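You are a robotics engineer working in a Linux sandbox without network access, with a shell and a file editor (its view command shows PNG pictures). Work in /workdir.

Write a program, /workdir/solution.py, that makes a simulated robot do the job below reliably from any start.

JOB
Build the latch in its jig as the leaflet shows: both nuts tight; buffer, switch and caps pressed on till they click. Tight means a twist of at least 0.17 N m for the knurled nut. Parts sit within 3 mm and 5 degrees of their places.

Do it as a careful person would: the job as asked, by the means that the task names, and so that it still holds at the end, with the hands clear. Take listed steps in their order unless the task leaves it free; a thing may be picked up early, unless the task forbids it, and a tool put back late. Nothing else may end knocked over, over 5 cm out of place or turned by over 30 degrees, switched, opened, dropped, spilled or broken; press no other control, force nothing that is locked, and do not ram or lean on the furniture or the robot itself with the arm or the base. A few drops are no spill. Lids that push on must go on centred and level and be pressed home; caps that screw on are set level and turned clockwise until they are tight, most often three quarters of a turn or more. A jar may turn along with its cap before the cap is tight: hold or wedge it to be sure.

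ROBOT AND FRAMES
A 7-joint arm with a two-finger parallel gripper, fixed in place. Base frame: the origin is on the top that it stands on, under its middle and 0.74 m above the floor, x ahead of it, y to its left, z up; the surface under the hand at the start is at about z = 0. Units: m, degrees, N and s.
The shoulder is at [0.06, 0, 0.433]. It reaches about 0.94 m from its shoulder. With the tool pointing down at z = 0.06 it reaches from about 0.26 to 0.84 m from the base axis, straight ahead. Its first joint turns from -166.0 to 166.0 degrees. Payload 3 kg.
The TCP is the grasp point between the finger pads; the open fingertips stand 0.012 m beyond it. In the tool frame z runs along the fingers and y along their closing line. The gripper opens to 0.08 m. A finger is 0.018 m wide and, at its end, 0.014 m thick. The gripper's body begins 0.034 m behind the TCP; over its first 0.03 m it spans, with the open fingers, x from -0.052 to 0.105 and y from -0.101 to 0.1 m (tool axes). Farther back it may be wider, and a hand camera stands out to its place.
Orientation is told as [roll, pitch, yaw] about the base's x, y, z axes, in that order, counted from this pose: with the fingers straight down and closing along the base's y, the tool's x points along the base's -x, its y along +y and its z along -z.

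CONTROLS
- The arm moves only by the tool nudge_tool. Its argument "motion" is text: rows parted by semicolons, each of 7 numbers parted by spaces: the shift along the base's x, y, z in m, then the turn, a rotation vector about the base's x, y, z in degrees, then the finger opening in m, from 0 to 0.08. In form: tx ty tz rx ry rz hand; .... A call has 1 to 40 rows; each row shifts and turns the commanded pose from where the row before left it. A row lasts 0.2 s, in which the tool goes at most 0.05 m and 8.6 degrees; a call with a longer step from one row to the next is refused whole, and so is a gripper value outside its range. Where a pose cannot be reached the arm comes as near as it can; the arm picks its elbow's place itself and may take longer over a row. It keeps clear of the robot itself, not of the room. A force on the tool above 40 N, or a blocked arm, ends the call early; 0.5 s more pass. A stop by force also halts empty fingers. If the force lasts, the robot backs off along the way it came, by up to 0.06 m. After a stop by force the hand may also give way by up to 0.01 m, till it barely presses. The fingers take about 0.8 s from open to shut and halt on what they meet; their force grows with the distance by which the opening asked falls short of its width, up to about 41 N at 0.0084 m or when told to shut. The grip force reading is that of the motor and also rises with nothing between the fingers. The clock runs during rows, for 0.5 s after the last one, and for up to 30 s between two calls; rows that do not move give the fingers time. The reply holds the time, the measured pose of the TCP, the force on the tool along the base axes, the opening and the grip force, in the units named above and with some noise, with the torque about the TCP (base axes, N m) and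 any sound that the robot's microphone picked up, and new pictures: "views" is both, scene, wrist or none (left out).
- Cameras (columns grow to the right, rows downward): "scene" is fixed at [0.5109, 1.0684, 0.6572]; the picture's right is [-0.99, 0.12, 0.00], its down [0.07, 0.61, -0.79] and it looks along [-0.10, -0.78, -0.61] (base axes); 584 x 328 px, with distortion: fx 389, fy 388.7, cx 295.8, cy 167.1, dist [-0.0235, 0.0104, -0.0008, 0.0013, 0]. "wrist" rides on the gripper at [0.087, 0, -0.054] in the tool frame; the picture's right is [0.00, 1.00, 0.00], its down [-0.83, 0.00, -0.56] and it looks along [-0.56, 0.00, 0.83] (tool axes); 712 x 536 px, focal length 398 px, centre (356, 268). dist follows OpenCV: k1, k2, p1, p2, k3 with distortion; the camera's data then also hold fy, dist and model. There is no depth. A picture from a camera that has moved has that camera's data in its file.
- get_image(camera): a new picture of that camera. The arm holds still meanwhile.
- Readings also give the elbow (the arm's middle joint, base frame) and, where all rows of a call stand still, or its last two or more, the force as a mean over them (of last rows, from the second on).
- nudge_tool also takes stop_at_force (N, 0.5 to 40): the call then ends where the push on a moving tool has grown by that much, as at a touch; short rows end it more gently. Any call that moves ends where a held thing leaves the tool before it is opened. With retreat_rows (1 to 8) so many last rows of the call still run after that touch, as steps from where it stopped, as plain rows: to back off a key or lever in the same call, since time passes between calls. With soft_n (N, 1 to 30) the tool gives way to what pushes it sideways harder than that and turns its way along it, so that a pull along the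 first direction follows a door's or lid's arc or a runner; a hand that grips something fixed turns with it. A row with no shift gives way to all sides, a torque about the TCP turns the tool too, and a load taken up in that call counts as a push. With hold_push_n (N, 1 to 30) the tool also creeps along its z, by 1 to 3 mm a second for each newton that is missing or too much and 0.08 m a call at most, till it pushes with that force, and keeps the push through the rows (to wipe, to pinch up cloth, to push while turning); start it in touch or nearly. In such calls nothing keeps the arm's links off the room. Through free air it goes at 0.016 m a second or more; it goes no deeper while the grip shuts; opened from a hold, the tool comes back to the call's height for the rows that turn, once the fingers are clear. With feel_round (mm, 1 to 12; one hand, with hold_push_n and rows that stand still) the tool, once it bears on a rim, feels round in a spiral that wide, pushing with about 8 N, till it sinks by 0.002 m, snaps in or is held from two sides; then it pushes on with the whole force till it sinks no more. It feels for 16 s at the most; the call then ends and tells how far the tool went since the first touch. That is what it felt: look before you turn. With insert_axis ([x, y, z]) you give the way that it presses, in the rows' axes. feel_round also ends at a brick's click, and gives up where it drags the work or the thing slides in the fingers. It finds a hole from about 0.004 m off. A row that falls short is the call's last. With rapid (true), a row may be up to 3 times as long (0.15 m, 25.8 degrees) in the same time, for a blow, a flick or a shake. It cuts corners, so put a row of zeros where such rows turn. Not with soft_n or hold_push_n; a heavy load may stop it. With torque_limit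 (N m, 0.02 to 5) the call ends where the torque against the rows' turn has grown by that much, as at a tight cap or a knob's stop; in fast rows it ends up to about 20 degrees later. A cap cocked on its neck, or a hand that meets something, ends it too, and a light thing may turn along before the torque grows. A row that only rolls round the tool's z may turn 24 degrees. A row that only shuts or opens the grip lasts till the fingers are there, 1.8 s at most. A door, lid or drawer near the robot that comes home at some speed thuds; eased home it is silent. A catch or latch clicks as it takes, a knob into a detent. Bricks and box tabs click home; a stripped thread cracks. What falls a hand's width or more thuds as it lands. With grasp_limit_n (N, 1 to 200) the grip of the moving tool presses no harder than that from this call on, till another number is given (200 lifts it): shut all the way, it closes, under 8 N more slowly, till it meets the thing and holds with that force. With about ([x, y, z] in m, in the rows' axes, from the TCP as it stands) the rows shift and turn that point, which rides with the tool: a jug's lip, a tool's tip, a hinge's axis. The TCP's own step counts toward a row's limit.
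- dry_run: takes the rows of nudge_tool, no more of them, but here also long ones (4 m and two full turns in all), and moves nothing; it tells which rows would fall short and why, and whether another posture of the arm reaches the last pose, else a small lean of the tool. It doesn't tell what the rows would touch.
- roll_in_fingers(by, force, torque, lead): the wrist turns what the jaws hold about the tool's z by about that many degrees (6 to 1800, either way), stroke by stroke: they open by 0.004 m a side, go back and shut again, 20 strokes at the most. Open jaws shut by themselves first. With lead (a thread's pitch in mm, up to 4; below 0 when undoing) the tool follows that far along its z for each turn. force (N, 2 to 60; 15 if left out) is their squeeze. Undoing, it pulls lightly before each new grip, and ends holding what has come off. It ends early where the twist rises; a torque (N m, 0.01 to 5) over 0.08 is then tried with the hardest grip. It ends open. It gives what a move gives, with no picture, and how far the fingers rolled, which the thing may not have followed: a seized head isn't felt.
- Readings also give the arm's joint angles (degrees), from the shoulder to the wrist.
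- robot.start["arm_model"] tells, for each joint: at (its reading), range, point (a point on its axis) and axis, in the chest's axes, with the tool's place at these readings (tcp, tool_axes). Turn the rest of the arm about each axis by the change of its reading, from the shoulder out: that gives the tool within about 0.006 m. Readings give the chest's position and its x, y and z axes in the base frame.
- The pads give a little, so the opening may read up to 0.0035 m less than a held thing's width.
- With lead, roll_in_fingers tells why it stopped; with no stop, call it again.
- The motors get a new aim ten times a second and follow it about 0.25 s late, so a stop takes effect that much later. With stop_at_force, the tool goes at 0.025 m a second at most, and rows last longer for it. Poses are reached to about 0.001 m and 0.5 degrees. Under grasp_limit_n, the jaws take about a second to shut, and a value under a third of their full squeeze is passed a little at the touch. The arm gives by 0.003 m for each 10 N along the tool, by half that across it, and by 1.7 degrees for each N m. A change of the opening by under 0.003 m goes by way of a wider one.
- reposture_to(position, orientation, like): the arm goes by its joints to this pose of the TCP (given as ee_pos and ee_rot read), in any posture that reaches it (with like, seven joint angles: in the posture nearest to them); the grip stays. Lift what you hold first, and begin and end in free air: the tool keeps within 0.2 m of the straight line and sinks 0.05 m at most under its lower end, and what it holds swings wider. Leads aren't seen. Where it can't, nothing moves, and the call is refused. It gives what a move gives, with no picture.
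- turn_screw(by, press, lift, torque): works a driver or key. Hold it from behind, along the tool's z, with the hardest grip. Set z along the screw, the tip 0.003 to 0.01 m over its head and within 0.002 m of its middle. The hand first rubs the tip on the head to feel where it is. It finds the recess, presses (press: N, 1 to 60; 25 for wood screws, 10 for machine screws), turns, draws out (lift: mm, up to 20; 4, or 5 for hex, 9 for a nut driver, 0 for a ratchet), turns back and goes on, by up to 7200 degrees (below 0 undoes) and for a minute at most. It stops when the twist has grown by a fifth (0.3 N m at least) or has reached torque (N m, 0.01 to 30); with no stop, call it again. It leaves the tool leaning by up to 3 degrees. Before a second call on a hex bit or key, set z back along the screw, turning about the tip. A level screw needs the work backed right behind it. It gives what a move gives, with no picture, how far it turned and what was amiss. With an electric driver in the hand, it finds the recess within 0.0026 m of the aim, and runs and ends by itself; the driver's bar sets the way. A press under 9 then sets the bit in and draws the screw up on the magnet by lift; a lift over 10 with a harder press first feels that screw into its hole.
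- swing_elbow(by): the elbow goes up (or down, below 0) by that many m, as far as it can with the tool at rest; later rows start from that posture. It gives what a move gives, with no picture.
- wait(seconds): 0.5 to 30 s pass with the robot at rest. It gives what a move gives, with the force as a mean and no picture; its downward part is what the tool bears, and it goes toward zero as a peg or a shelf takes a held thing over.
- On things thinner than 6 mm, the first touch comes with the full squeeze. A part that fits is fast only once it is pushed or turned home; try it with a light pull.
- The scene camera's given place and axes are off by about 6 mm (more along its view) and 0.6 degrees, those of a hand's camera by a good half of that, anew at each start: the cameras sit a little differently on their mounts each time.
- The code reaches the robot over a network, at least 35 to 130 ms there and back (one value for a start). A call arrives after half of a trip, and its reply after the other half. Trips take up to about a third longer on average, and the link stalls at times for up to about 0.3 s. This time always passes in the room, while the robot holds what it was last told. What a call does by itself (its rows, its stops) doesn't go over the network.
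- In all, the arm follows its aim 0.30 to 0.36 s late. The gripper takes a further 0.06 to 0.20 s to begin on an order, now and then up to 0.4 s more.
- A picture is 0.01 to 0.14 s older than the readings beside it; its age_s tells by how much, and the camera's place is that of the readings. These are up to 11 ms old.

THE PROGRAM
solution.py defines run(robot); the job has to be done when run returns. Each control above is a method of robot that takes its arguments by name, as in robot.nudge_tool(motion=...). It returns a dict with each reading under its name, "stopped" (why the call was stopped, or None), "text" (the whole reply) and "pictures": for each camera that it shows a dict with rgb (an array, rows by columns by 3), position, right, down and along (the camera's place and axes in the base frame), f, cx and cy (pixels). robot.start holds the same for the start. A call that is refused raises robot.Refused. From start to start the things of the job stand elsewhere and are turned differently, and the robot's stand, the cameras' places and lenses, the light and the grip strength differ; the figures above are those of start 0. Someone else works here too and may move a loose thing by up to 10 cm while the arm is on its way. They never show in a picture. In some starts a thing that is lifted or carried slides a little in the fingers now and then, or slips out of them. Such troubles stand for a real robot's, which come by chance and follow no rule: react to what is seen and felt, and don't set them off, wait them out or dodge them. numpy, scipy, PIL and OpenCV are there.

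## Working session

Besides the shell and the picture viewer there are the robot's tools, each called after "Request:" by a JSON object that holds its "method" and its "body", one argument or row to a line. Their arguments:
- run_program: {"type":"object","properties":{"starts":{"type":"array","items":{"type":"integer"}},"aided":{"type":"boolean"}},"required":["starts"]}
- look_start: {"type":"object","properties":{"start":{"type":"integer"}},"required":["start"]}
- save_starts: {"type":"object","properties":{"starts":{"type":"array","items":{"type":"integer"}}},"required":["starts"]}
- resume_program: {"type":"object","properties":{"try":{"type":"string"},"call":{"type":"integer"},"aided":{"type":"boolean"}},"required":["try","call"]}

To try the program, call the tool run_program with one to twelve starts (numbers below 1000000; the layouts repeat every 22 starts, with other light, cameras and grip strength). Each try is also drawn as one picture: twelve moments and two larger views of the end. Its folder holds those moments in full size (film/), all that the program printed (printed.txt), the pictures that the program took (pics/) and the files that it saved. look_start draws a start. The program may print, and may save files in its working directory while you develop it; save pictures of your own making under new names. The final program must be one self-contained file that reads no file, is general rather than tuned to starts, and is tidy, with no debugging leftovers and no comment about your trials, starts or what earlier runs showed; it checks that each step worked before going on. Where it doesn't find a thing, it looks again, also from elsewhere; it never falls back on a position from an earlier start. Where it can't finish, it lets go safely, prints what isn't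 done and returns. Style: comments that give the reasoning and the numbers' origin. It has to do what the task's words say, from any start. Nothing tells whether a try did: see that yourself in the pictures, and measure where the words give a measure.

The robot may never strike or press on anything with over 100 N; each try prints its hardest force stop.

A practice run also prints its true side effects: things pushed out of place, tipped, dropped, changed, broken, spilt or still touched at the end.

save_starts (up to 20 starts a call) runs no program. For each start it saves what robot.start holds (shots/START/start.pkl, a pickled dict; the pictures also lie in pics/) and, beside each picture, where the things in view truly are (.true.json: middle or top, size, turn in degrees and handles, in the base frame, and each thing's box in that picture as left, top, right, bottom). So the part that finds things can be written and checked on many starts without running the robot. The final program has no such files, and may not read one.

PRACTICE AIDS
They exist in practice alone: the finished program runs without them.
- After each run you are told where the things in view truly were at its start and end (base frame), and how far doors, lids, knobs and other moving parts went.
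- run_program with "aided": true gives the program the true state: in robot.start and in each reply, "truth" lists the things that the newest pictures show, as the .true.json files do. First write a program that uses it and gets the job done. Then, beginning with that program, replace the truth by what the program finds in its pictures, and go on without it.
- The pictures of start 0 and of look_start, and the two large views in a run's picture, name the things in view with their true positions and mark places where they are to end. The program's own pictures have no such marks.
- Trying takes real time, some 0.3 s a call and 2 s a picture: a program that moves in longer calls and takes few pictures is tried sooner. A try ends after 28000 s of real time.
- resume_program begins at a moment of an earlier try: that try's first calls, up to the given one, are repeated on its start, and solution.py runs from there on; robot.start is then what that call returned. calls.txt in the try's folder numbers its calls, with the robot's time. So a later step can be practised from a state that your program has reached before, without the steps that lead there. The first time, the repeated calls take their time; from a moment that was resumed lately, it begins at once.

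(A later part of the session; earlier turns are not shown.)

```bash
cd /workdir; cat src/g_arm.py src/h_room.py src/i_look.py
```

```text
# ---------------------------------------------------------------------------------------------
# The arm
# ---------------------------------------------------------------------------------------------

SHOULDER = np.array([60.0, 0.0, 433.0])


class Trouble(Exception):
    """A step did not go as planned."""


def stance_of(tool):
    """A tool pose as the arm has it: reach and bearing from the shoulder, height, spin of the last
    joint, and the tilt about the radial and the tangential axis. A straight line between two
    stances goes round the base and never winds the last joint past its stops."""
    x, y = tool[:2, 3] - SHOULDER[:2]
    bearing = math.degrees(math.atan2(y, x))
    upright = pose(yaw=-bearing) @ tool @ DOWN
    spin = wrap(yaw_of(upright) - 45) + 45
    return np.array([math.hypot(x, y), bearing, tool[2, 3], spin, *turn_between(pose(yaw=spin), upright)[:2]])


def tool_at(stance):
    reach, bearing, height, spin, *tilt = stance
    x, y, _ = SHOULDER + reach * heading(bearing)
    return pose(x, y, height, bearing) @ screw(turn=(*tilt, 0)) @ pose(yaw=spin) @ DOWN


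def within_reach(tool):
    """Whether the arm gets there with its elbow up. The wrist's centre lies 207 mm behind the TCP
    and 88 mm towards the base; the last joint turns from -209 to 119 degrees; and near the base
    the sixth joint's stop makes the fingers point inward."""
    reach, bearing, _, spin, _, inward = stance_of(tool)
    across = unit(np.cross(tool[:3, 2], heading(bearing + 90)))
    wrist = tool[:3, 3] - 207 * tool[:3, 2] - 88 * across
    return 235 < np.linalg.norm(wrist - SHOULDER) < 714 and -106 < spin < 196 and inward > (260 - reach) / 5


def line(start, end, step=36.0, turn=7.5):
    """Poses from start (left out) to end, at most a row's length apart."""
    a, b = stance_of(start), stance_of(end)
    d = np.abs(b - a)
    length = np.linalg.norm([d[0], math.radians(d[1]) * max(a[0], b[0]), d[2]])
    angle = math.hypot(b[1] + b[3] - a[1] - a[3], math.hypot(d[4], d[5]) + math.radians(d[1]) * np.abs([a[4:], b[4:]]).max())
    n = max(1, math.ceil(max(length / step, angle / turn)))
    return [tool_at(a + (b - a) * (i + 1) / n) for i in range(n)]


class Arm:
    """Moves the robot in absolute poses. Rows add to the pose last commanded, not to the one
    reached, so that pose (aim) is kept track of here. The arm comes to rest on whole millimetres;
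    aims are rounded likewise, since one halfway between would send it to either side."""

    def __init__(self, robot):
        self.robot, self.reply = robot, robot.start
        self.aim, self.opening = self.tool, WIDEST
        self.clicked = False        # set when the microphone hears something snap home
        # The camera's place on the hand as the robot gives it, and what has to be added to that.
        self.given_mount = inv(self.tool) @ camera_pose(robot.start["pictures"]["wrist"])
        self.mount_error = np.eye(4)

    @property
    def tool(self):
        T = np.eye(4)
        T[:3, :3] = Rotation.from_euler("xyz", self.reply["ee_rot"], degrees=True).as_matrix()
        return pose(*np.array(self.reply["ee_pos"]) * 1000 - ORIGIN) @ T @ DOWN

    @property
    def width(self):
        return self.reply["grip_width"] * 1000

    def motion(self, path):
        rows = []
        for before, after in zip([self.aim] + path, path):
            numbers = [*(after - before)[:3, 3] / 1000, *turn_between(before, after), self.opening / 1000]
            rows.append(" ".join(f"{n:.6f}" for n in numbers))
        return "; ".join(rows)

    def call(self, control, **arguments):
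        """Returns why the robot stopped early, or None."""
        self.reply = getattr(self.robot, control)(**arguments)
        heard = " ".join(row for row in self.reply["text"].splitlines() if row.startswith("heard"))
        self.clicked |= "snap" in heard or "click" in heard
        log('heard', heard) if heard else None
        return self.reply["stopped"]

    def follow(self, path, opening=None, look=False, **options):
        """Runs through these poses. Returns why the arm stopped early, or None."""
        self.opening = self.opening if opening is None else float(np.clip(opening, 0, WIDEST))
        # Two still rows let the arm, which lags by a third of a second, come to rest for the picture.
        path = [shifted(tool, *(np.rint(tool[:2, 3]) - tool[:2, 3])) for tool in path + [path[-1]] * (2 if look else 0)]
        for i in range(0, len(path), 40):
            part, views = path[i:i + 40], "wrist" if look and i + 40 >= len(path) else "none"
            stopped = self.call("nudge_tool", motion=self.motion(part), views=views, **options)
            self.aim = part[-1]
            if stopped:
                nearest = min(part, key=lambda tool: np.abs((tool - self.tool) * (50, 50, 50, 1)).sum())
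                self.aim = self.tool if "measured" in stopped else nearest
                break
        self.aim = shifted(self.aim, *np.rint((self.tool - self.aim)[:3, 3]))
        return stopped

    def set_fingers(self, opening, **options):
        return self.follow([self.aim], opening, **options)

    def rise(self, by, step=10.0, look=False):
        return self.follow(line(self.aim, shifted(self.aim, z=by), step), look=look)

    def lower(self, goal, step, force):
        """Lines up over a pose and goes straight down to it, unless it meets this force first. The
        stop comes a third of a second late, so each millimetre of step adds about 5 N to the touch."""
        goal = shifted(goal, *(self.aim - self.tool)[:3, 3])
        over = shifted(goal, z=self.aim[2, 3] - goal[2, 3] - 1)
        return self.follow(line(self.aim, over, step, 2) + line(over, goal, step), stop_at_force=force)

    def can_follow(self, path):
        path = path[::-math.ceil(len(path) / 40)][::-1]
        try:
            return "fall short" not in self.robot.dry_run(motion=self.motion(path))["text"]
        except self.robot.Refused:
            return False

    def view(self):
        picture = (self.reply.get("pictures") or {}).get("wrist")
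        if picture is None:
            picture = self.robot.get_image(camera="wrist")["pictures"]["wrist"]
        given = camera_pose(picture)
        return View(picture, given @ self.mount_error, given @ inv(self.given_mount), self.width)
# ---------------------------------------------------------------------------------------------
# What is where, and how to get past it
# ---------------------------------------------------------------------------------------------

# The robot stands on a plate that overhangs the bench (measured with the wrist camera).
STAND = np.array([(-200.0, -140.0, 75.0), (150.0, 210.0, 100.0)])
TRUNK = np.array([(*p, z) for p in arc(*SHOULDER[:2], 94, 0, 355, 60) for z in range(100, 440, 12)])
# The part of the bench that is searched, in the jig's frame: about what the arm can reach of it.
FIELD = np.array([(-470.0, -330.0), (530.0, 290.0)])


def patch(corner, side_a, side_b, step):
    """Points all over a parallelogram."""
    a, b = (np.linspace(0, 1, int(np.linalg.norm(side) / step) + 2)[:, None] * side for side in (side_a, side_b))
    return (corner + a[:, None] + b).reshape(-1, 3)


def keep_off(points, margin):
    return np.c_[points, np.full(len(points), margin)]


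def clearance(tool, opening, cloud, held=None):
    """The room left between the hand, with what it holds, and the bench or a cloud of points (x, y,
    z, margin to keep from it); below 0 they are too near. Capped at 20 mm."""
    bodies = [(tool, hand_boxes(opening))]
    if held is not None:
        bodies.append((tool @ held.at, np.array([(held.kind.shape.low, held.kind.shape.high)])))
    cloud = cloud[np.abs(cloud[:, :3] - tool[:3, 3] + 90 * tool[:3, 2]).max(1) < 260]
    room = 20.0
    for at, boxes in bodies:
        local = apply(inv(at), cloud[:, :3])
        for i, (low, high) in enumerate(boxes):
            lowest = at[2, 3] + np.minimum(at[2, :3] * low, at[2, :3] * high).sum()
            room = min(room, lowest - (1.0 if i < 2 else 4.0))      # only the pads may come near the bench
            near = cloud[:, 2] + cloud[:, 3] + room > lowest
            if near.any():
                beyond = np.maximum(low - local[near], local[near] - high)
                gap = np.linalg.norm(np.maximum(beyond, 0), axis=1) + np.minimum(beyond.max(1), 0)
                room = min(room, (gap - cloud[near, 3]).min())
    return room


class Room:
    def __init__(self):
        self.jig = self.leaflet = None
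        self.loose, self.fitted = [], []
        low, (x, y, z) = STAND[0], np.diag(STAND[1] - STAND[0])
        self.fixed = [keep_off(np.vstack([patch(low + z, x, y, 12), patch(low + x, y, z, 7), patch(low, x, z, 7),
                                          patch(low + y, x, z, 7)]), 5), keep_off(TRUNK, 10)]

    def leaflet_corners(self):
        lean = math.radians(LEAFLET_LEAN)
        section = [(0, 0), (LEAFLET_HEIGHT * math.sin(lean), LEAFLET_HEIGHT * math.cos(lean)), (LEAFLET_DEPTH, 0)]
        return apply(self.leaflet, [(x * LEAFLET_WIDTH / 2, y, z) for x in (-1, 1) for y, z in section])

    def add_leaflet(self, at):
        """The leaflet, and the wall that may rise right behind its prop."""
        self.leaflet = at
        foot, top, back, other_foot = self.leaflet_corners()[:4]
        width = other_foot - foot
        card = np.vstack([patch(foot, width, top - foot, 10), patch(back, width, top - back, 20)])
        wall = patch(apply(self.jig, (-800, apply(inv(self.jig), back)[1], 0)), self.jig[:3, 0] * 1600, (0, 0, 700), 25)
        self.fixed += [keep_off(card, 10), keep_off(wall, 10)]

    def cloud(self, close_to=None):
        """Everything to keep off. The latch and the thing about to be gripped are known precisely,
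        the other loose things less so."""
        parts = list(self.fixed)
        if self.jig is not None:
            parts.append(keep_off(apply(self.jig, JIG.skin), 0.3))
        for thing in self.fitted + self.loose:
            margin = 0.3 if thing is close_to or thing in self.fitted else 2.0
            parts.append(keep_off(apply(thing.at, thing.kind.shape.skin), margin))
        return np.vstack(parts)

    def routes(self, start, goal, opening, held=None):
        """Free ways between two poses, the shortest first: straight, by a greater height, and, next
        to the robot's stand, outward from it before going up."""
        cloud = self.cloud()
        ends = [(end[:3, 3], clearance(end, opening, cloud, held)) for end in (start, goal)]

        def free(tool):
            needed = min([6] + [room - 0.5 + 0.05 * np.linalg.norm(tool[:3, 3] - place) for place, room in ends])
            return clearance(tool, opening, cloud, held) >= needed

        a, b = stance_of(start), stance_of(goal)
        for out in (0, 260, 330):
            if out and min(a[0], b[0]) >= out:
                continue
            for height in (0, 90, 120, 170, 230, 320):
                if 0 < height <= min(a[2], b[2]):
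                    continue
                outside = [np.r_[max(s[0], out), s[1:]] for s in (a, b)]
                raised = [np.r_[s[:2], max(s[2], height), s[3:]] for s in outside]
                corners = [tool_at(s) for s in (a, outside[0], raised[0], raised[1], outside[1], b)]
                legs = [pair for pair in zip(corners, corners[1:]) if not np.allclose(*pair, atol=1e-3)]
                if all(free(tool) for leg in legs for tool in line(*leg, 14, 6)):
                    # A still row at each corner keeps the lagging arm from cutting it.
                    yield [tool for leg in legs for tool in line(*leg) + [leg[1]]][:-1] or [goal]

    def hide_from(self, view):
        """Blinds a view to all that is not open bench."""
        view.mask(corners_of(STAND))
        view.mask(TRUNK[::7])
        if self.leaflet is not None:
            view.mask(self.leaflet_corners())
        view.mask(apply(self.jig, corners_of(np.array([JIG.low - (2, 2, 0), (*JIG.high[:2] + 2, DECK + 2)]))))
        for shape, at in [(JIG, self.jig)] + [(thing.kind.shape, thing.at) for thing in self.fitted]:
            view.mask(apply(at, shape.vertices[::5]))
        rows, columns = np.mgrid[:view.size[1]:4, :view.size[0]:4]
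        spots = apply(inv(self.jig), view.on_level(np.dstack([columns, rows]), 10))[..., :2]
        beyond = ((spots < FIELD[0]) | (spots > FIELD[1])).any(2)
        view.blind |= cv2.resize(beyond.astype(np.uint8), tuple(view.size), interpolation=cv2.INTER_NEAREST)
# ---------------------------------------------------------------------------------------------
# Getting to know the bench
# ---------------------------------------------------------------------------------------------

OVERHEAD = 300.0        # with the TCP this high the fingers pass over the leaflet


class Scout:
    """Moves the hand about the room and keeps what it sees there up to date."""

    def __init__(self, robot):
        self.robot, self.arm, self.room = robot, Arm(robot), Room()
        self.held = None            # the thing in the fingers, with its pose in the tool frame
        self.bench_colour = None

    def travel(self, goal, opening=None, look=True, then=()):
        """Goes to a pose through free air, if there is a way and the arm can go on from there
        through the poses `then`. Returns whether it did."""
        arm = self.arm
        span = arm.width if self.held else max(arm.width, opening or 0)
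        for path in itertools.islice(self.room.routes(arm.aim, goal, span, self.held), 3):
            if arm.can_follow(path + list(then)):
                stopped = arm.follow(path + [goal] * (0 if look else 2), opening, look)
                if not stopped and np.linalg.norm((arm.tool - goal)[:3, 3]) > 2.5:
                    stopped = arm.follow(line(arm.aim, goal) + [goal], look=look)
                if stopped:
                    raise Trouble(f"the arm was stopped on its way: {stopped}")
                return True
        return False

    def look(self):
        view = self.arm.view()
        self.bench_colour = view.sort_colours(self.bench_colour)
        return view

    def note(self, view):
        """Brings the list of loose things up to date from a view."""
        room = self.room
        room.hide_from(view)
        if self.held:
            view.mask(apply(view.tool @ self.held.at, self.held.kind.shape.vertices))
        taken = [thing.kind for thing in room.fitted + [self.held] if thing]
        for thing in list(room.loose):
            bare, in_sight = share_of(view, thing, view.colours["bench"])
            if bare > 0.6 and in_sight > 0.6:
                room.loose.remove(thing)
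        for thing in find_things(view, [kind for kind in KINDS if taken.count(kind) < kind.count]):
            rivals = [other for other in room.loose if thing.overlaps(other)]
            if all(thing.trust > 0.9 * other.trust or (thing.certain and other.kind is thing.kind and not thing.matches(other))
                   for other in rivals):
                room.loose = [other for other in room.loose if other not in rivals] + [thing]
        return view

    def known(self, kind):
        return [thing for thing in self.room.loose if thing.kind is kind and thing.certain]

    def survey(self):
        """Gets to know the jig, the leaflet and all the parts."""
        self.find_jig()
        views = self.calibrate(self.find_leaflet())
        for view in itertools.chain(views, self.sweep(views)):
            self.note(view)
            if all(len(self.known(kind)) >= kind.count for kind in KINDS):
                break

    def facing(self, spot, distance, yaw, pitch=0.0):
        """The tool pose that has this spot in the middle of the wrist picture."""
        tool = pose(yaw=yaw) @ screw(turn=(0, pitch, 0)) @ DOWN
        return shifted(tool, *(spot - apply(tool @ self.arm.given_mount, (0, 0, distance))))

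    def find_jig(self):
        """First with the scene camera; if the label does not show there, from above with the wrist camera."""
        arm = self.arm
        picture = self.robot.start["pictures"]["scene"]
        arm.follow(line(arm.aim, shifted(arm.aim, z=max(0, OVERHEAD - arm.aim[2, 3]))), WIDEST)
        for bearing in (None, 30, -15, 75, -60):
            views = []
            if bearing is not None and self.travel(tool_at((340, bearing, OVERHEAD + 60, 0, 0, 0))):
                views.append(self.look())
                picture = self.robot.get_image(camera="scene")["pictures"]["scene"]
            views.append(View(picture, camera_pose(picture)))
            views[-1].sort_colours()
            for view in views:
                self.room.jig = find_jig(view)
                if self.room.jig is not None:
                    return
        raise Trouble("the jig was not found")

    def find_leaflet(self):
        """Looks from above the jig towards its back, which also gives a better place for the jig."""
        room = self.room
        for x, y, turn in ((0, 20, 90), (60, -40, 100), (-60, -40, 80), (0, -120, 60), (0, -120, 120), (0, -60, -90)):
            tool = room.jig @ pose(x, y, OVERHEAD, turn) @ DOWN
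            if within_reach(tool) and self.travel(tool):
                view = self.look()
                jig = find_jig(view)
                room.jig = room.jig if jig is None else jig
                leaflet = find_leaflet(view, room.jig)
                if leaflet is not None and jig is not None:
                    room.add_leaflet(leaflet)
                    return view
        raise Trouble("the leaflet and the jig were not found from above")

    def calibrate(self, high_view):
        """The camera is not quite where the robot says. Pictures of the jig from all sides and at
        several tilts give both the camera's true place on the hand and the jig's place."""
        room, views = self.room, [high_view]
        bearing = stance_of(room.jig @ DOWN)[1]
        stances = [(-70, -75, 0, 190), (10, -50, 0, 135), (70, -20, 25, 175), (-70, 30, -12, 180), (70, 75, 0, 160),
                   (-70, 120, 22, 170), (-10, 145, 0, 135), (70, 170, 0, 200)]
        if stance_of(self.arm.tool)[3] > 45:
            stances.reverse()
        for x, spin, pitch, distance in stances:
            for tilt in (pitch, 0):
                tool = self.facing(apply(room.jig, (x, -10, DECK)), distance, bearing + spin, tilt)
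                if within_reach(tool) and clearance(tool, WIDEST, room.cloud()) > 10 and self.travel(tool):
                    views.append(self.look())
                    break
        fit = Fit(views, JIG, room.jig, (10, 10, 0, 0, 0, 5), reaches=(20, 14, 9, 6, 4, 3, 2, 2),
                  mount_slack=(5, 5, 5, 0.6, 0.6, 0.6))
        if len(views) < 5 or fit.support < 0.5:
            raise Trouble("the camera could not be calibrated on the jig")
        room.jig, self.arm.mount_error = fit.at, self.arm.mount_error @ fit.mount
        return views

    def sights(self, tool, spots):
        """Which of these spots the wrist camera shows, from this pose, well enough to tell the parts
        apart: at a pixel a millimetre or more, not too aslant and clear of the picture's edge."""
        camera = tool @ self.arm.given_mount
        eye, local = camera[:3, 3], apply(inv(camera), spots)
        seen = (local[:, 2] < 390) & (np.abs(local[:, :2]) < local[:, 2:] * (0.80, 0.58)).all(1)
        seen &= unit(eye - spots)[:, 2] > 0.6
        card = np.array([[(-LEAFLET_WIDTH / 2, 30, 0), (LEAFLET_WIDTH / 2, LEAFLET_DEPTH, LEAFLET_HEIGHT)]])
        for at, boxes in ((tool, finger_boxes(WIDEST - 16) + [[-5], [5]]), (np.eye(4), STAND[None] + [[-4], [4]]),
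                          (self.room.leaflet, card), (self.room.jig, np.array([(JIG.low, JIG.high + (0, 0, 10))]))):
            seen[seen] = ~behind_boxes(apply(inv(at), spots[seen]), apply(inv(at), eye), boxes)
        return seen

    def sweep(self, covered=(), near=None, height=200.0):
        """Yields views until the whole field has been seen, each from the pose that shows most of
        what is left; with `near`, the bench round that place comes first."""
        room = self.room
        spots = apply(room.jig, patch(np.r_[FIELD[0], 10], *np.diag(np.r_[FIELD[1] - FIELD[0], 0])[:2], 30))
        spots = spots[np.linalg.norm(spots[:, :2] - SHOULDER[:2], axis=1) < 870]
        worth = np.ones(len(spots)) if near is None else 1 + 20 * (np.linalg.norm(spots - near, axis=1) < 130)
        for view in covered:
            worth = worth * ~self.sights(view.tool, spots)
        tools = [tool_at((reach, bearing, height, spin, 0, 0)) @ screw(turn=(0, pitch, 0))
                 for reach in (280, 400, 520, 640) for bearing in range(-50, 101, 15)
                 for spin in range(-90, 181, 45) for pitch in (0, 25)]
        tools = [tool for tool in tools if within_reach(tool)]
        seen = np.array([self.sights(tool, spots) for tool in tools])
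        stances, cloud = np.array([stance_of(tool) for tool in tools]), room.cloud()
        while (seen @ worth).max() >= 2:
            effort = np.abs(stances - stance_of(self.arm.tool)) @ (0.2, 2, 0, 1, 1, 1)
            i = np.argmax(seen @ worth / (400 + effort))
            if clearance(tools[i], WIDEST, cloud) > 15 and self.travel(tools[i], WIDEST):
                worth = worth * ~seen[i]
                yield self.look()
            seen[i] = False
```

```bash
cd /workdir; cat src/j_handle.py src/k_build.py; cat dev/rec.py dev/main_mech.py dev/mk_state.py dev/util.py dev/ed.py
```

```text
# ---------------------------------------------------------------------------------------------
# Picking up and putting down
# ---------------------------------------------------------------------------------------------

LIFT = 30.0         # clears the bench's other parts' feet, yet stays under the robot's stand
TOUCH = 4.0         # newtons: well above the force reading's noise of about 0.5 N


class Grasp:
    def __init__(self, grip, tool, opening, direct):
        self.grip, self.tool, self.opening = grip, tool, opening
        self.direct = direct        # whether the part can go into the latch held like this


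def tool_on(grip, angle, tilt=0.0):
    """The tool's pose, in a part's frame, with its closing line at this angle and tilted about it."""
    lowest = FINGERTIP * math.cos(math.radians(tilt)) + 9 * abs(math.sin(math.radians(tilt)))
    return pose(*grip.place[:2], grip.tip + lowest, angle - 90) @ pose(grip.aside) @ screw(turn=(0, tilt, 0)) @ DOWN


def effort(a, b):
    """A measure of how far the hand has to turn between two poses, with a dislike of the wrist's stops."""
    a, b = stance_of(a), stance_of(b)
    return abs(a[3] - b[3]) / 60 + max(0.0, abs(b[3] - 45) - 120) / 15


class Handler(Scout):
    grasp = None        # how the held part was taken

    def deliveries(self, kind, in_hand, grip, goal, cloud, start):
        """(cost, tool pose with the part seated, height at which to let go) for each way to hold a
        part at its goal, the best first."""
        options = []
        square = 0 if kind.period else yaw_of(DOWN @ in_hand)       # counts a round part's turns from the latch's axes
        for turn in np.arange(0, 360, kind.period or 5):
            tool = goal @ pose(yaw=turn + square) @ inv(in_hand)
            if within_reach(tool) and within_reach(shifted(tool, z=60)):
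                for early in np.unique(np.linspace(0, grip.early, 5)):
                    room = clearance(shifted(tool, z=early), grip.width + 3, cloud)
                    if room > -0.5:
                        options.append((effort(start, tool) - 3 * min(room, 1.5) - 0.5 * min(room, 3) + 0.4 * early, tool, early))
                    if room > 1.5:
                        break
        return sorted(options, key=lambda option: option[0])

    def grasps(self, thing, goal, kinds=(True, False)):
        """Ways to pick a thing up, the best first. Those from straight above that also suit the
        latch come before those, tilted or askew, that only serve to move it to a better spot."""
        kind, cloud = thing.kind, self.room.cloud(close_to=thing)
        for direct in kinds:
            options = []
            for grip in kind.grips + ([] if direct else kind.spare_grips):
                # The pads turn a thin wall into line as they close, or else hold it by its ends.
                skews = (0,) if direct or grip.width > 20 else (0, -12, 12, -24, 24)
                angles = ([(a, 0) for a in range(0, 360, 10)] if grip.angle is None else
                          [(grip.angle + flip + skew, skew) for flip in (0, 180) for skew in skews])
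                onward = None
                for (angle, skew), tilt in itertools.product(angles, (0,) if direct else (0, -12, 12, -22, 22, -30, 30, 38, 46)):
                    local = tool_on(grip, angle, tilt)
                    tool = thing.at @ local
                    if not within_reach(tool):
                        continue
                    cost = effort(self.arm.tool, tool) + abs(tilt) / 10 + abs(skew) / 5 + 2 * (grip not in kind.grips)
                    if direct:
                        if kind.period or onward is None:
                            onward = self.deliveries(kind, inv(local), grip, goal, cloud, tool)
                        if not onward:
                            continue
                        cost += onward[0][0]
                    for play in (8, 4):
                        opening = grip.width + play + 0.4 * abs(skew)
                        room = clearance(tool, opening, cloud)
                        if room > 0 and all(clearance(shifted(tool, z=z), opening, cloud) > 0 for z in (15, LIFT)):
                            options.append((cost - 1.5 * min(room, 2) - play / 2, Grasp(grip, tool, opening, direct)))
                            break
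            yield from (grasp for _, grasp in sorted(options, key=lambda option: option[0]))

    def locate(self, kind, near=None):
        """A loose thing of this kind, searched for if none is known."""
        for height in (200.0, 150.0):
            views = self.sweep(near=near, height=height)
            while not self.known(kind):
                view = next(views, None)
                if view is None:
                    break
                self.note(view)
        things = self.known(kind) or [thing for thing in self.room.loose if thing.kind is kind]
        if not things:
            raise Trouble(f"no {kind.name} was found")
        return max(things, key=lambda thing: thing.score)

    def approach(self, thing, goal):
        """Brings the open fingers just over a thing, by way of a look from farther off. Returns the
        thing as seen from there and the grasp, or None if it is no longer where it was."""
        for close in (False, True):
            for grasp in itertools.islice(self.grasps(thing, goal), 25):
                above = shifted(grasp.tool, z=max(thing.kind.shape.high[2] + 8 - grasp.grip.tip, 12))
                stop = above if close else grasp.tool @ pose(z=-65)
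                if self.travel(stop, grasp.opening, then=line(stop, grasp.tool)):
                    break
            else:
                raise Trouble(f"the {thing.kind.name} cannot be reached")
            view = self.note(self.look())
            again = [other for other in self.room.loose if other.kind is thing.kind and other.overlaps(thing)]
            fresh = settle(view, thing.kind, again[0].at, least_in_sight=0.2) if again else None
            log('approach', thing.kind.name, close, grasp.direct, stance_of(grasp.tool), fresh and (fresh.middle - thing.middle, round(fresh.score, 2), round(fresh.detail, 1)), self.arm.reply['joint angles'])
            self.room.loose = [other for other in self.room.loose if other not in again]
            if not again or fresh.score < 0.55:
                return None
            before, thing = thing, Thing(thing.kind, fresh.at, fresh.score, max(fresh.detail, 1))
            self.room.loose.append(thing)
        if not thing.matches(before):
            return None
        if not thing.kind.period:
            thing.at = pose(*thing.at[:3, 3], yaw_of(before.at))
        elif abs(wrap(yaw_of(inv(before.at) @ thing.at))) > 90:
            thing.at = thing.at @ pose(yaw=180)
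        grasp.tool = thing.at @ inv(before.at) @ grasp.tool
        return thing, grasp

    def check_grip(self, view, screens=()):
        """Measures how the part sits in the fingers now. It can slide along the pads, mostly
        downward, and turn about the closing line; a round one is also free about its own axis."""
        held = self.held
        slack = (3, 0.7, 3, 0.7, 3, 3 if held.kind.period else 0)
        fits = [Fit([view], held.kind.shape, view.tool @ pose(z=slide) @ held.at, slack, frame=view.tool,
                    reaches=reaches, screens=screens)
                for slide, reaches in ((0, (4, 3, 2, 2)), (0, (14, 10, 7, 5, 3, 2, 2)), (3, (10, 7, 5, 3, 2, 2)), (6, (10, 7, 5, 3, 2, 2)))]
        fit = max(fits, key=lambda fit: fit.support + 0.03 * (fit is fits[0]))
        d = inv(view.tool) @ fit.at @ inv(held.at); log('  grip', round(self.arm.width, 1), 'moved', apply(inv(view.tool) @ fit.at, held.kind.shape.middle) - held.middle, turn_between(np.eye(4), d), [round(f.support, 2) for f in fits])
        if fit.support < 0.45:
            raise Trouble(f"the {held.kind.name} does not sit in the fingers as it should")
        held.at = inv(view.tool) @ fit.at

    def pick(self, thing, grasp):
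        arm = self.arm
        stopped = arm.lower(grasp.tool, 3, TOUCH)
        log('down', stopped, (arm.tool - grasp.tool)[:3, 3], arm.reply['force'])
        if stopped:
            arm.rise(LIFT)
            return
        arm.set_fingers(0)
        expected = Thing(thing.kind, inv(arm.tool) @ thing.at)
        log('shut', round(arm.width, 1), grasp.grip.width, arm.reply['grasp_force'], (arm.tool - grasp.tool)[:3, 3], arm.reply['force'], 'expected', expected.middle)
        self.room.loose.remove(thing)
        if arm.width < 0.6 * grasp.grip.width:
            arm.set_fingers(grasp.opening)
            arm.rise(LIFT)
            return
        self.held, self.grasp = expected, grasp
        stopped = arm.rise(LIFT, look=True)
        if stopped:
            raise Trouble(stopped)
        self.check_grip(self.look())

    def fetch(self, kind, goal):
        """Ends with a part of this kind in the fingers, held so that it can go to its goal."""
        near = None
        for _ in range(12):
            thing = self.locate(kind, near)
            near = thing.middle
            reached = self.approach(thing, goal)
            if reached:
                self.pick(*reached)
            if self.held and self.grasp.direct:
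                return
            if self.held:
                self.set_aside(goal)
        raise Trouble(f"the {kind.name} could not be picked up")

    def free_spots(self, kind):
        """Places on the bench with room all round for a part and the fingers, the handiest first."""
        room = self.room
        taken = room.cloud()
        taken = taken[taken[:, 2] < 150, :2]
        spots = apply(room.jig, patch((-350, -250, 0), (700, 0, 0), (0, 330, 0), 20))
        reach = np.linalg.norm(spots[:, :2] - SHOULDER[:2], axis=1)
        gap = np.array([np.linalg.norm(taken - spot[:2], axis=1).min() for spot in spots]) - kind.shape.radius
        cost = np.linalg.norm(spots - self.arm.tool[:3, 3], axis=1) + 2 * np.abs(reach - 480) - 8 * np.minimum(gap, 50)
        return [spots[i] for i in np.argsort(cost) if gap[i] > 12 and 320 < reach[i] < 680]

    def set_aside(self, goal=None):
        """Stands the held part on a free spot of the bench; given its goal, so that it can be taken
        there from straight above."""
        arm, held, cloud = self.arm, self.held, self.room.cloud()
        kind, now = held.kind, yaw_of(arm.tool @ held.at)
        for spot, turn in itertools.product(self.free_spots(kind)[:40:2], (0, 30, -30, 60, -60, 90, -90, 135, -135, 180)):
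            thing = Thing(kind, pose(*spot, now + turn) @ pose(*-kind.shape.middle[:2]), detail=2.0)
            tool = thing.at @ inv(held.at)
            if (within_reach(tool) and clearance(tool, self.grasp.opening, cloud) > -0.5
                    and (goal is None or next(self.grasps(thing, goal, [True]), None))
                    and self.travel(shifted(tool, z=12), look=False, then=[tool])):
                break
        else:
            raise Trouble(f"there is no room to put the {kind.name} down")
        arm.lower(shifted(tool, z=-8), 1, TOUCH)
        log('aside', kind.name, stance_of(tool), (arm.tool - tool)[:3, 3], arm.reply['force'])
        self.let_go(self.grasp.opening, kind.shape.high[2] + 15)
        self.room.loose.append(thing)

    def let_go(self, opening, rise):
        self.arm.set_fingers(opening)
        self.held = None
        self.arm.rise(4, 2)
        self.arm.rise(rise, look=True)
# ---------------------------------------------------------------------------------------------
# Building the latch
# ---------------------------------------------------------------------------------------------

class Step:
    def __init__(self, kind, place, level, pin_top, action=None):
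        self.kind, self.place, self.action = kind, place, action
        self.level = level                  # of the part's foot, over the jig's deck
        self.entry = pin_top - level        # how far above its seat it meets what it goes onto


# The leaflet's steps. The levels add up the parts below: plate 3, flange 1.5, claw 9, sleeve 20, cover 3, lever 3.
STEPS = [Step(BACK, (0, 0), 0, 9),
         Step(SWITCH, np.mean(SWITCH_PINS, 0), 3, 11, "press"), Step(BUFFER, BUFFER_PIN, 3, 11, "press"),
         Step(BUSH, PIVOTS[0], 3, 34.3), Step(BUSH, PIVOTS[1], 3, 37.3),
         Step(FORK, PIVOTS[0], 4.5, 22.5), Step(CATCH, PIVOTS[1], 4.5, 22.5),
         *[Step(SPRING, p, 13.5, 22.5) for p in PIVOTS], *[Step(SLEEVE, p, 3, 37.3) for p in STUDS],
         Step(COVER, (0, 0), 23, 37.3), *[Step(NUT, p, 26, 37.3, "screw") for p in STUDS],
         Step(RELEASE, PIVOTS[1], 26, 37.3),
         Step(CAP, PIVOTS[0], 26, 34.3, "press"), Step(CAP, PIVOTS[1], 29, 37.3, "press")]


class Builder(Handler):
    def screens(self, but=None):
        things = [(thing.kind.shape, thing.at) for thing in self.room.fitted if thing is not but]
        return things + [(JIG, self.room.jig)] + ([(self.held.kind.shape, self.arm.tool @ self.held.at)] if self.held not in (None, but) else [])

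    def goal_of(self, step):
        fitted = self.room.fitted
        plate = fitted[0].at if fitted else shifted(self.room.jig, z=DECK)
        goal = plate @ pose(*step.place, step.level)
        if step.kind is RELEASE:
            pawl = next(thing for thing in fitted if thing.kind is CATCH)
            goal = pose(*goal[:3, 3], yaw_of(pawl.at))
        return goal

    def track_plate(self, view):
        """The back plate has 0.8 mm of play on its dowels and shifts as parts are pushed on."""
        if self.room.fitted:
            plate = self.room.fitted[0]
            fit = Fit([view], BACK.shape, plate.at, (0.5, 0.5, 0, 0, 0, 0.5), reaches=(4, 3, 2, 2), screens=self.screens(plate))
            e = inv(shifted(self.room.jig, z=DECK)) @ fit.at; log('  plate', e[:2, 3], round(yaw_of(e), 2), round(fit.support, 2), fit.count)
            if fit.support > 0.5 and fit.count > 60:
                move = fit.at @ inv(plate.at)
                for thing in self.room.fitted:
                    thing.at = move @ thing.at

    def height_over(self, goal):
        return (self.arm.tool @ self.held.at - goal)[2, 3]

    def feel(self, force):
        stopped = self.arm.follow([self.arm.aim] * 3, hold_push_n=force, feel_round=3)
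        log('feel', stopped, txt(self.arm))

    def seat(self, step):
        """Lowers the held part onto its pins."""
        arm, grip, goal = self.arm, self.grasp.grip, self.goal_of(step)
        highest = max([JIG.high[2]] + [apply(thing.at, thing.kind.shape.high)[2] for thing in self.room.fitted])
        clear = highest + 12 - goal[2, 3]
        for _, tool, early in self.deliveries(step.kind, self.held.at, grip, goal, self.room.cloud(), arm.tool)[:8]:
            if self.travel(shifted(tool, z=clear), then=[tool]):
                break
        else:
            raise Trouble(f"the {step.kind.name} cannot be brought to its place")
        view, before = self.look(), inv(goal) @ tool @ self.held.at
        self.check_grip(view)
        self.track_plate(view)
        goal = self.goal_of(step)
        tool = goal @ before @ inv(self.held.at)
        log('over', stance_of(tool), 'early', early, 'room', round(clearance(shifted(tool, z=early), grip.width, self.room.cloud()), 1), arm.reply['joint angles'])
        stopped = arm.lower(shifted(tool, z=step.entry + 4), 3, TOUCH)
        log('entry', stopped, 'err', (arm.tool - tool)[:3, 3], turn_between(tool, arm.tool), arm.reply['force'])
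        arm.clicked = False
        stopped = arm.lower(shifted(tool, z=early or -3), 1, TOUCH)
        log('seat', bool(stopped), 'err', (arm.tool - tool)[:3, 3], turn_between(tool, arm.tool), arm.reply['force'], 'height', round(self.height_over(goal), 1))
        checkpoint(self, 'seat ' + step.kind.name)
        if step.action != "screw" and self.height_over(goal) > early + (4 if step.action else 1.5):
            self.check_grip(self.look(), self.screens(self.held))
        if step.action != "screw" and self.height_over(goal) > early + (4 if step.action else 1.5):
            self.feel(15 if step.action else 8)
            log('felt', 'err (tool axes)', (inv(tool) @ arm.tool)[:3, 3], 'height', round(self.height_over(goal), 1))
            if self.height_over(goal) > early + 4:
                arm.rise(clear - self.height_over(goal))
                raise Trouble(f"the {step.kind.name} did not go on")
        return goal, clear

    def press(self, goal):
        arm = self.arm
        for force in (8, 12, 16, 22, 28):
            if arm.clicked:
                break
            arm.follow([arm.aim] * 6, hold_push_n=force)
            log('press', force, round(self.height_over(goal), 1), arm.reply['force'], arm.clicked)
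        arm.rise(max(0.3 * arm.reply["force"][2] - 0.5, 0))
        log('eased', round(self.height_over(goal), 1), arm.reply['force'])

    def screw_on(self, goal):
        arm = self.arm
        for _ in range(4):
            arm.call("roll_in_fingers", by=1800, force=15, torque=0.26, lead=1.0)
            arm.aim = arm.tool
            log('roll', round(self.height_over(goal), 1), txt(arm), arm.reply['wrist_torque'], arm.reply['time'], stance_of(arm.tool))
            if arm.reply["stopped"]:
                break

    def fit(self, step):
        self.fetch(step.kind, self.goal_of(step))
        goal, clear = self.seat(step)
        if step.action == "press":
            self.press(goal)
        if step.action == "screw":
            self.screw_on(goal)
        at = self.arm.tool @ self.held.at
        thing = Thing(step.kind, pose(*at[:2, 3], goal[2, 3], yaw_of(at)))
        self.let_go(max(self.arm.width + 4, 0), clear + 15)
        view = self.look()
        fit = Fit([view], step.kind.shape, thing.at, (1, 1, 0, 0, 0, 3 if step.kind.period else 0), reaches=(4, 3, 2, 2), screens=self.screens())
        e = inv(goal) @ fit.at; log('placed', step.kind.name, e[:2, 3], round(yaw_of(e), 2), 'support', round(fit.support, 2), fit.count, 'colour', np.array(share_of(view, Thing(step.kind, fit.at), view.colours[step.kind.colour])), 'hand said', (inv(goal) @ thing.at)[:2, 3], self.arm.reply['time'])
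        thing.at = fit.at
        self.room.fitted.append(thing)
        checkpoint(self, step.kind.name)


# ---- development only ----
import pickle, time, traceback, zlib, base64
np.set_printoptions(precision=2, suppress=True, linewidth=170, legacy='1.25')
class Rec:
    def __init__(s, robot):
        s._r = robot; s.start = robot.start; s.Refused = robot.Refused; s.n = 0
        s._f = open('rec.pkl', 'wb'); s._dump(('start', {}, robot.start))
    def _dump(s, x):
        name, kw, r = x
        if isinstance(r, dict) and r.get('pictures'):
            r = dict(r); r['pictures'] = {c: {**p, 'rgb': cv2.imencode('.png', np.ascontiguousarray(p['rgb']))[1]} for c, p in r['pictures'].items()}
        pickle.dump((name, kw, r), s._f); s._f.flush()
    def __getattr__(s, name):
        f = getattr(s._r, name)
        def g(**kw):
            s.n += 1
            try: r = f(**kw)
            except s.Refused as e:
                s._dump((name, kw, 'REFUSED ' + str(e))); log('refused', name, e); raise
            s._dump((name, kw, r)); return r
        return g
_LOG = None; REC = None
def log(*a):
    global _LOG
    if _LOG is None: _LOG = open('log.txt', 'w')
    print(f'[{REC.n if REC else 0}]', *a, file=_LOG, flush=True)
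def txt(arm): return [l for l in arm.reply['text'].split('\n') if not l.startswith(('ee_','force','wrist','grip','grasp','joint','elbow','chest','time'))]
def state_of(s):
    T=lambda t:(KINDS.index(t.kind),t.at,t.score,t.detail)
    g=s.grasp
    return dict(jig=s.room.jig,leaflet=s.room.leaflet,loose=[T(t) for t in s.room.loose],fitted=[T(t) for t in s.room.fitted],held=s.held and T(s.held),
        gm=s.arm.given_mount,me=s.arm.mount_error,aim=s.arm.aim,opening=s.arm.opening,bench=s.bench_colour,grasp=g and (dict(vars(g.grip)),g.tool,g.opening,g.direct))
def checkpoint(s,tag):
    with open('states.pkl','ab') as f: pickle.dump((REC.n,tag,state_of(s)),f)
    log('checkpoint',tag)
def restore(cls,robot,d):
    robot.start=dict(robot.start); robot.start['pictures']=robot._r.get_image(camera='wrist')['pictures'] if not (robot.start.get('pictures') or {}).get('wrist') else robot.start['pictures']
    s=cls(robot);T=lambda t:Thing(KINDS[t[0]],*t[1:])
    s.room.jig=d['jig'];s.room.add_leaflet(d['leaflet']);s.room.loose=[T(t) for t in d['loose']];s.room.fitted=[T(t) for t in d['fitted']];s.held=d['held'] and T(d['held'])
    s.arm.given_mount=d['gm'];s.arm.mount_error=d['me'];s.arm.opening=d['opening'];s.arm.aim=d.get('aim',s.arm.aim);s.bench_colour=d['bench']
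    if d.get('grasp'):
        g=Grip(0,0,0,0,0);vars(g).update(d['grasp'][0]);s.grasp=Grasp(g,*d['grasp'][1:])
    return s
STATE=None
def run(robot):
    global REC
    REC = robot = Rec(robot)
    if STATE: s=restore(Builder,robot,STATE)
    else:
        s=Builder(robot); s.survey(); m=s.arm.mount_error
        log('jig',s.room.jig[:3,3],yaw_of(s.room.jig),m[:3,3],turn_between(np.eye(4),m))
        log([(t.kind.name,t.middle[:2].round().tolist(),round(float(t.score),2)) for t in s.room.loose])
        checkpoint(s,'survey')
    for step in STEPS[len(s.room.fitted):]: s.fit(step)
import pickle,sys,base64,zlib
run,call=sys.argv[1],int(sys.argv[2])
S=[]
with open(f'runs/{run}/states.pkl','rb') as f:
    while True:
        try: S.append(pickle.load(f))
        except EOFError: break
print([(n,t) for n,t,_ in S])
d=[s for n,t,s in S if n==call][-1]
open('dev/state.py','w').write(f'STATE=pickle.loads(zlib.decompress(base64.b64decode({base64.b64encode(zlib.compress(pickle.dumps(d)))!r})))\n')
exec(open('/workdir/dev/load.py').read())
def overlay(view,items,img=None,z=1,screens=(),col=(255,0,255)):
    img=view.rgb.copy() if img is None else img
    if z!=1 and img.shape[0]==view.rgb.shape[0]: img=cv2.resize(img,None,fx=z,fy=z,interpolation=cv2.INTER_CUBIC)
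    for shape,at in items:
        k,o=view.edges_of(shape,at,screens)
        if len(k):
          for p in (view.project(apply(at,shape.points[k]))+0.5)*z-0.5: cv2.circle(img,(int(round(p[0])),int(round(p[1]))),0,col,-1)
    return img
def mkview(v):
    rgb=cv2.imdecode(v[0],1);return View(dict(rgb=rgb,f=398.1,cx=356.,cy=268.),v[1].copy(),v[2],v[3])
def survey(path):
    d=pickle.load(open(path+'/survey.pkl','rb'));d['views']=[mkview(v) for v in d['views']];return d
def save(name,ims,cols=2):
    ims=list(ims);h=max(i.shape[0] for i in ims);w=max(i.shape[1] for i in ims)
    ims=[cv2.copyMakeBorder(i,0,h-i.shape[0],0,w-i.shape[1],cv2.BORDER_CONSTANT) for i in ims]
    while len(ims)%cols: ims.append(ims[0]*0)
    cv2.imwrite(name,np.vstack([np.hstack(ims[r:r+cols]) for r in range(0,len(ims),cols)])[...,::-1])
def records(path):
    out=[]
    with open(path+'/rec.pkl','rb') as f:
        while True:
            try: n,kw,r=pickle.load(f)
            except EOFError: return out
            if isinstance(r,dict) and r.get('pictures'):
                for p in r['pictures'].values(): p['rgb']=cv2.imdecode(p['rgb'],1)
            out.append((n,kw,r))
def states(run):
    S=[]
    with open(f'runs/{run}/states.pkl','rb') as f:
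        while True:
            try: S.append(pickle.load(f))
            except EOFError: return S
def viewat(R,i,st):
    r=R[i][2];p=r['pictures']['wrist'];g=camera_pose(p);return View(p,g@st['me'],g@inv(st['gm']),r['grip_width']*1000)
def sub(f,a,b,n=1):
    f='/workdir/src/'+f if '/' not in f else f
    s=open(f).read(); assert s.count(a)>=1,(f,a); open(f,'w').write(s.replace(a,b) if n==0 else s.replace(a,b,n))
def between(f,a,b,new):
    f='/workdir/src/'+f if '/' not in f else f
    s=open(f).read(); i=s.index(a); j=s.index(b,i) if b else len(s); open(f,'w').write(s[:i]+new+s[j:])
```

Request:
{"method": "run_program", "body": {
  "starts": [0]
}}

```text
start 0: the program ran to its end; ended at 1056 s after 310 calls; force stops 0; side effects: none; picture: runs/018_start0/film.png
truly, at the start (base frame, m): back plate middle [0.457, 0.548, 0.019], turned -99.0 degrees; forked claw middle [0.63, 0.275, 0.005], turned 109.0 degrees; pawl middle [0.362, 0.32, 0.014], turned 72.0 degrees; flanged bush middle [0.711, 0.427, 0.01], turned 153.0 degrees; coil spring middle [0.399, 0.403, 0.004], turned 165.0 degrees; spacer sleeve middle [0.346, 0.387, 0.01], turned 52.0 degrees; flanged bush middle [0.495, 0.191, 0.01], turned -69.0 degrees; coil spring middle [0.255, 0.319, 0.004], turned 179.0 degrees; spacer sleeve middle [0.654, 0.429, 0.01], turned 69.0 degrees; cover plate middle [0.259, 0.149, 0.01], turned -121.0 degrees; release lever middle [0.263, -0.15, 0.011], turned 120.0 degrees; rubber buffer middle [0.607, 0.53, 0.008], turned 52.0 degrees; sensor switch middle [0.405, 0.137, 0.008], turned -166.0 degrees; knurled nut middle [0.442, 0.086, 0.008], turned -173.0 degrees; push cap middle [0.559, 0.445, 0.007], turned -55.0 degrees;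 knurled nut middle [0.388, 0.001, 0.008], turned -128.0 degrees
truly, at the end (base frame, m): back plate middle [0.48, 0.297, 0.039], turned -135.0 degrees; forked claw middle [0.488, 0.312, 0.029], turned -136.0 degrees; pawl middle [0.463, 0.278, 0.039], turned -135.0 degrees; cover plate middle [0.481, 0.296, 0.053], turned -135.0 degrees; release lever middle [0.464, 0.261, 0.056], turned -136.0 degrees; sensor switch middle [0.508, 0.348, 0.031], turned -134.0 degrees; knurled nut middle [0.53, 0.334, 0.053], turned -173.0 degrees; push cap middle [0.463, 0.271, 0.057], turned -29.0 degrees; knurled nut middle [0.429, 0.264, 0.053], turned -179.0 degrees; push cap middle [0.502, 0.315, 0.054], turned 148.0 degrees; leaflet middle [0.69, 0.06, 0.133], turned -123.0 degrees
```

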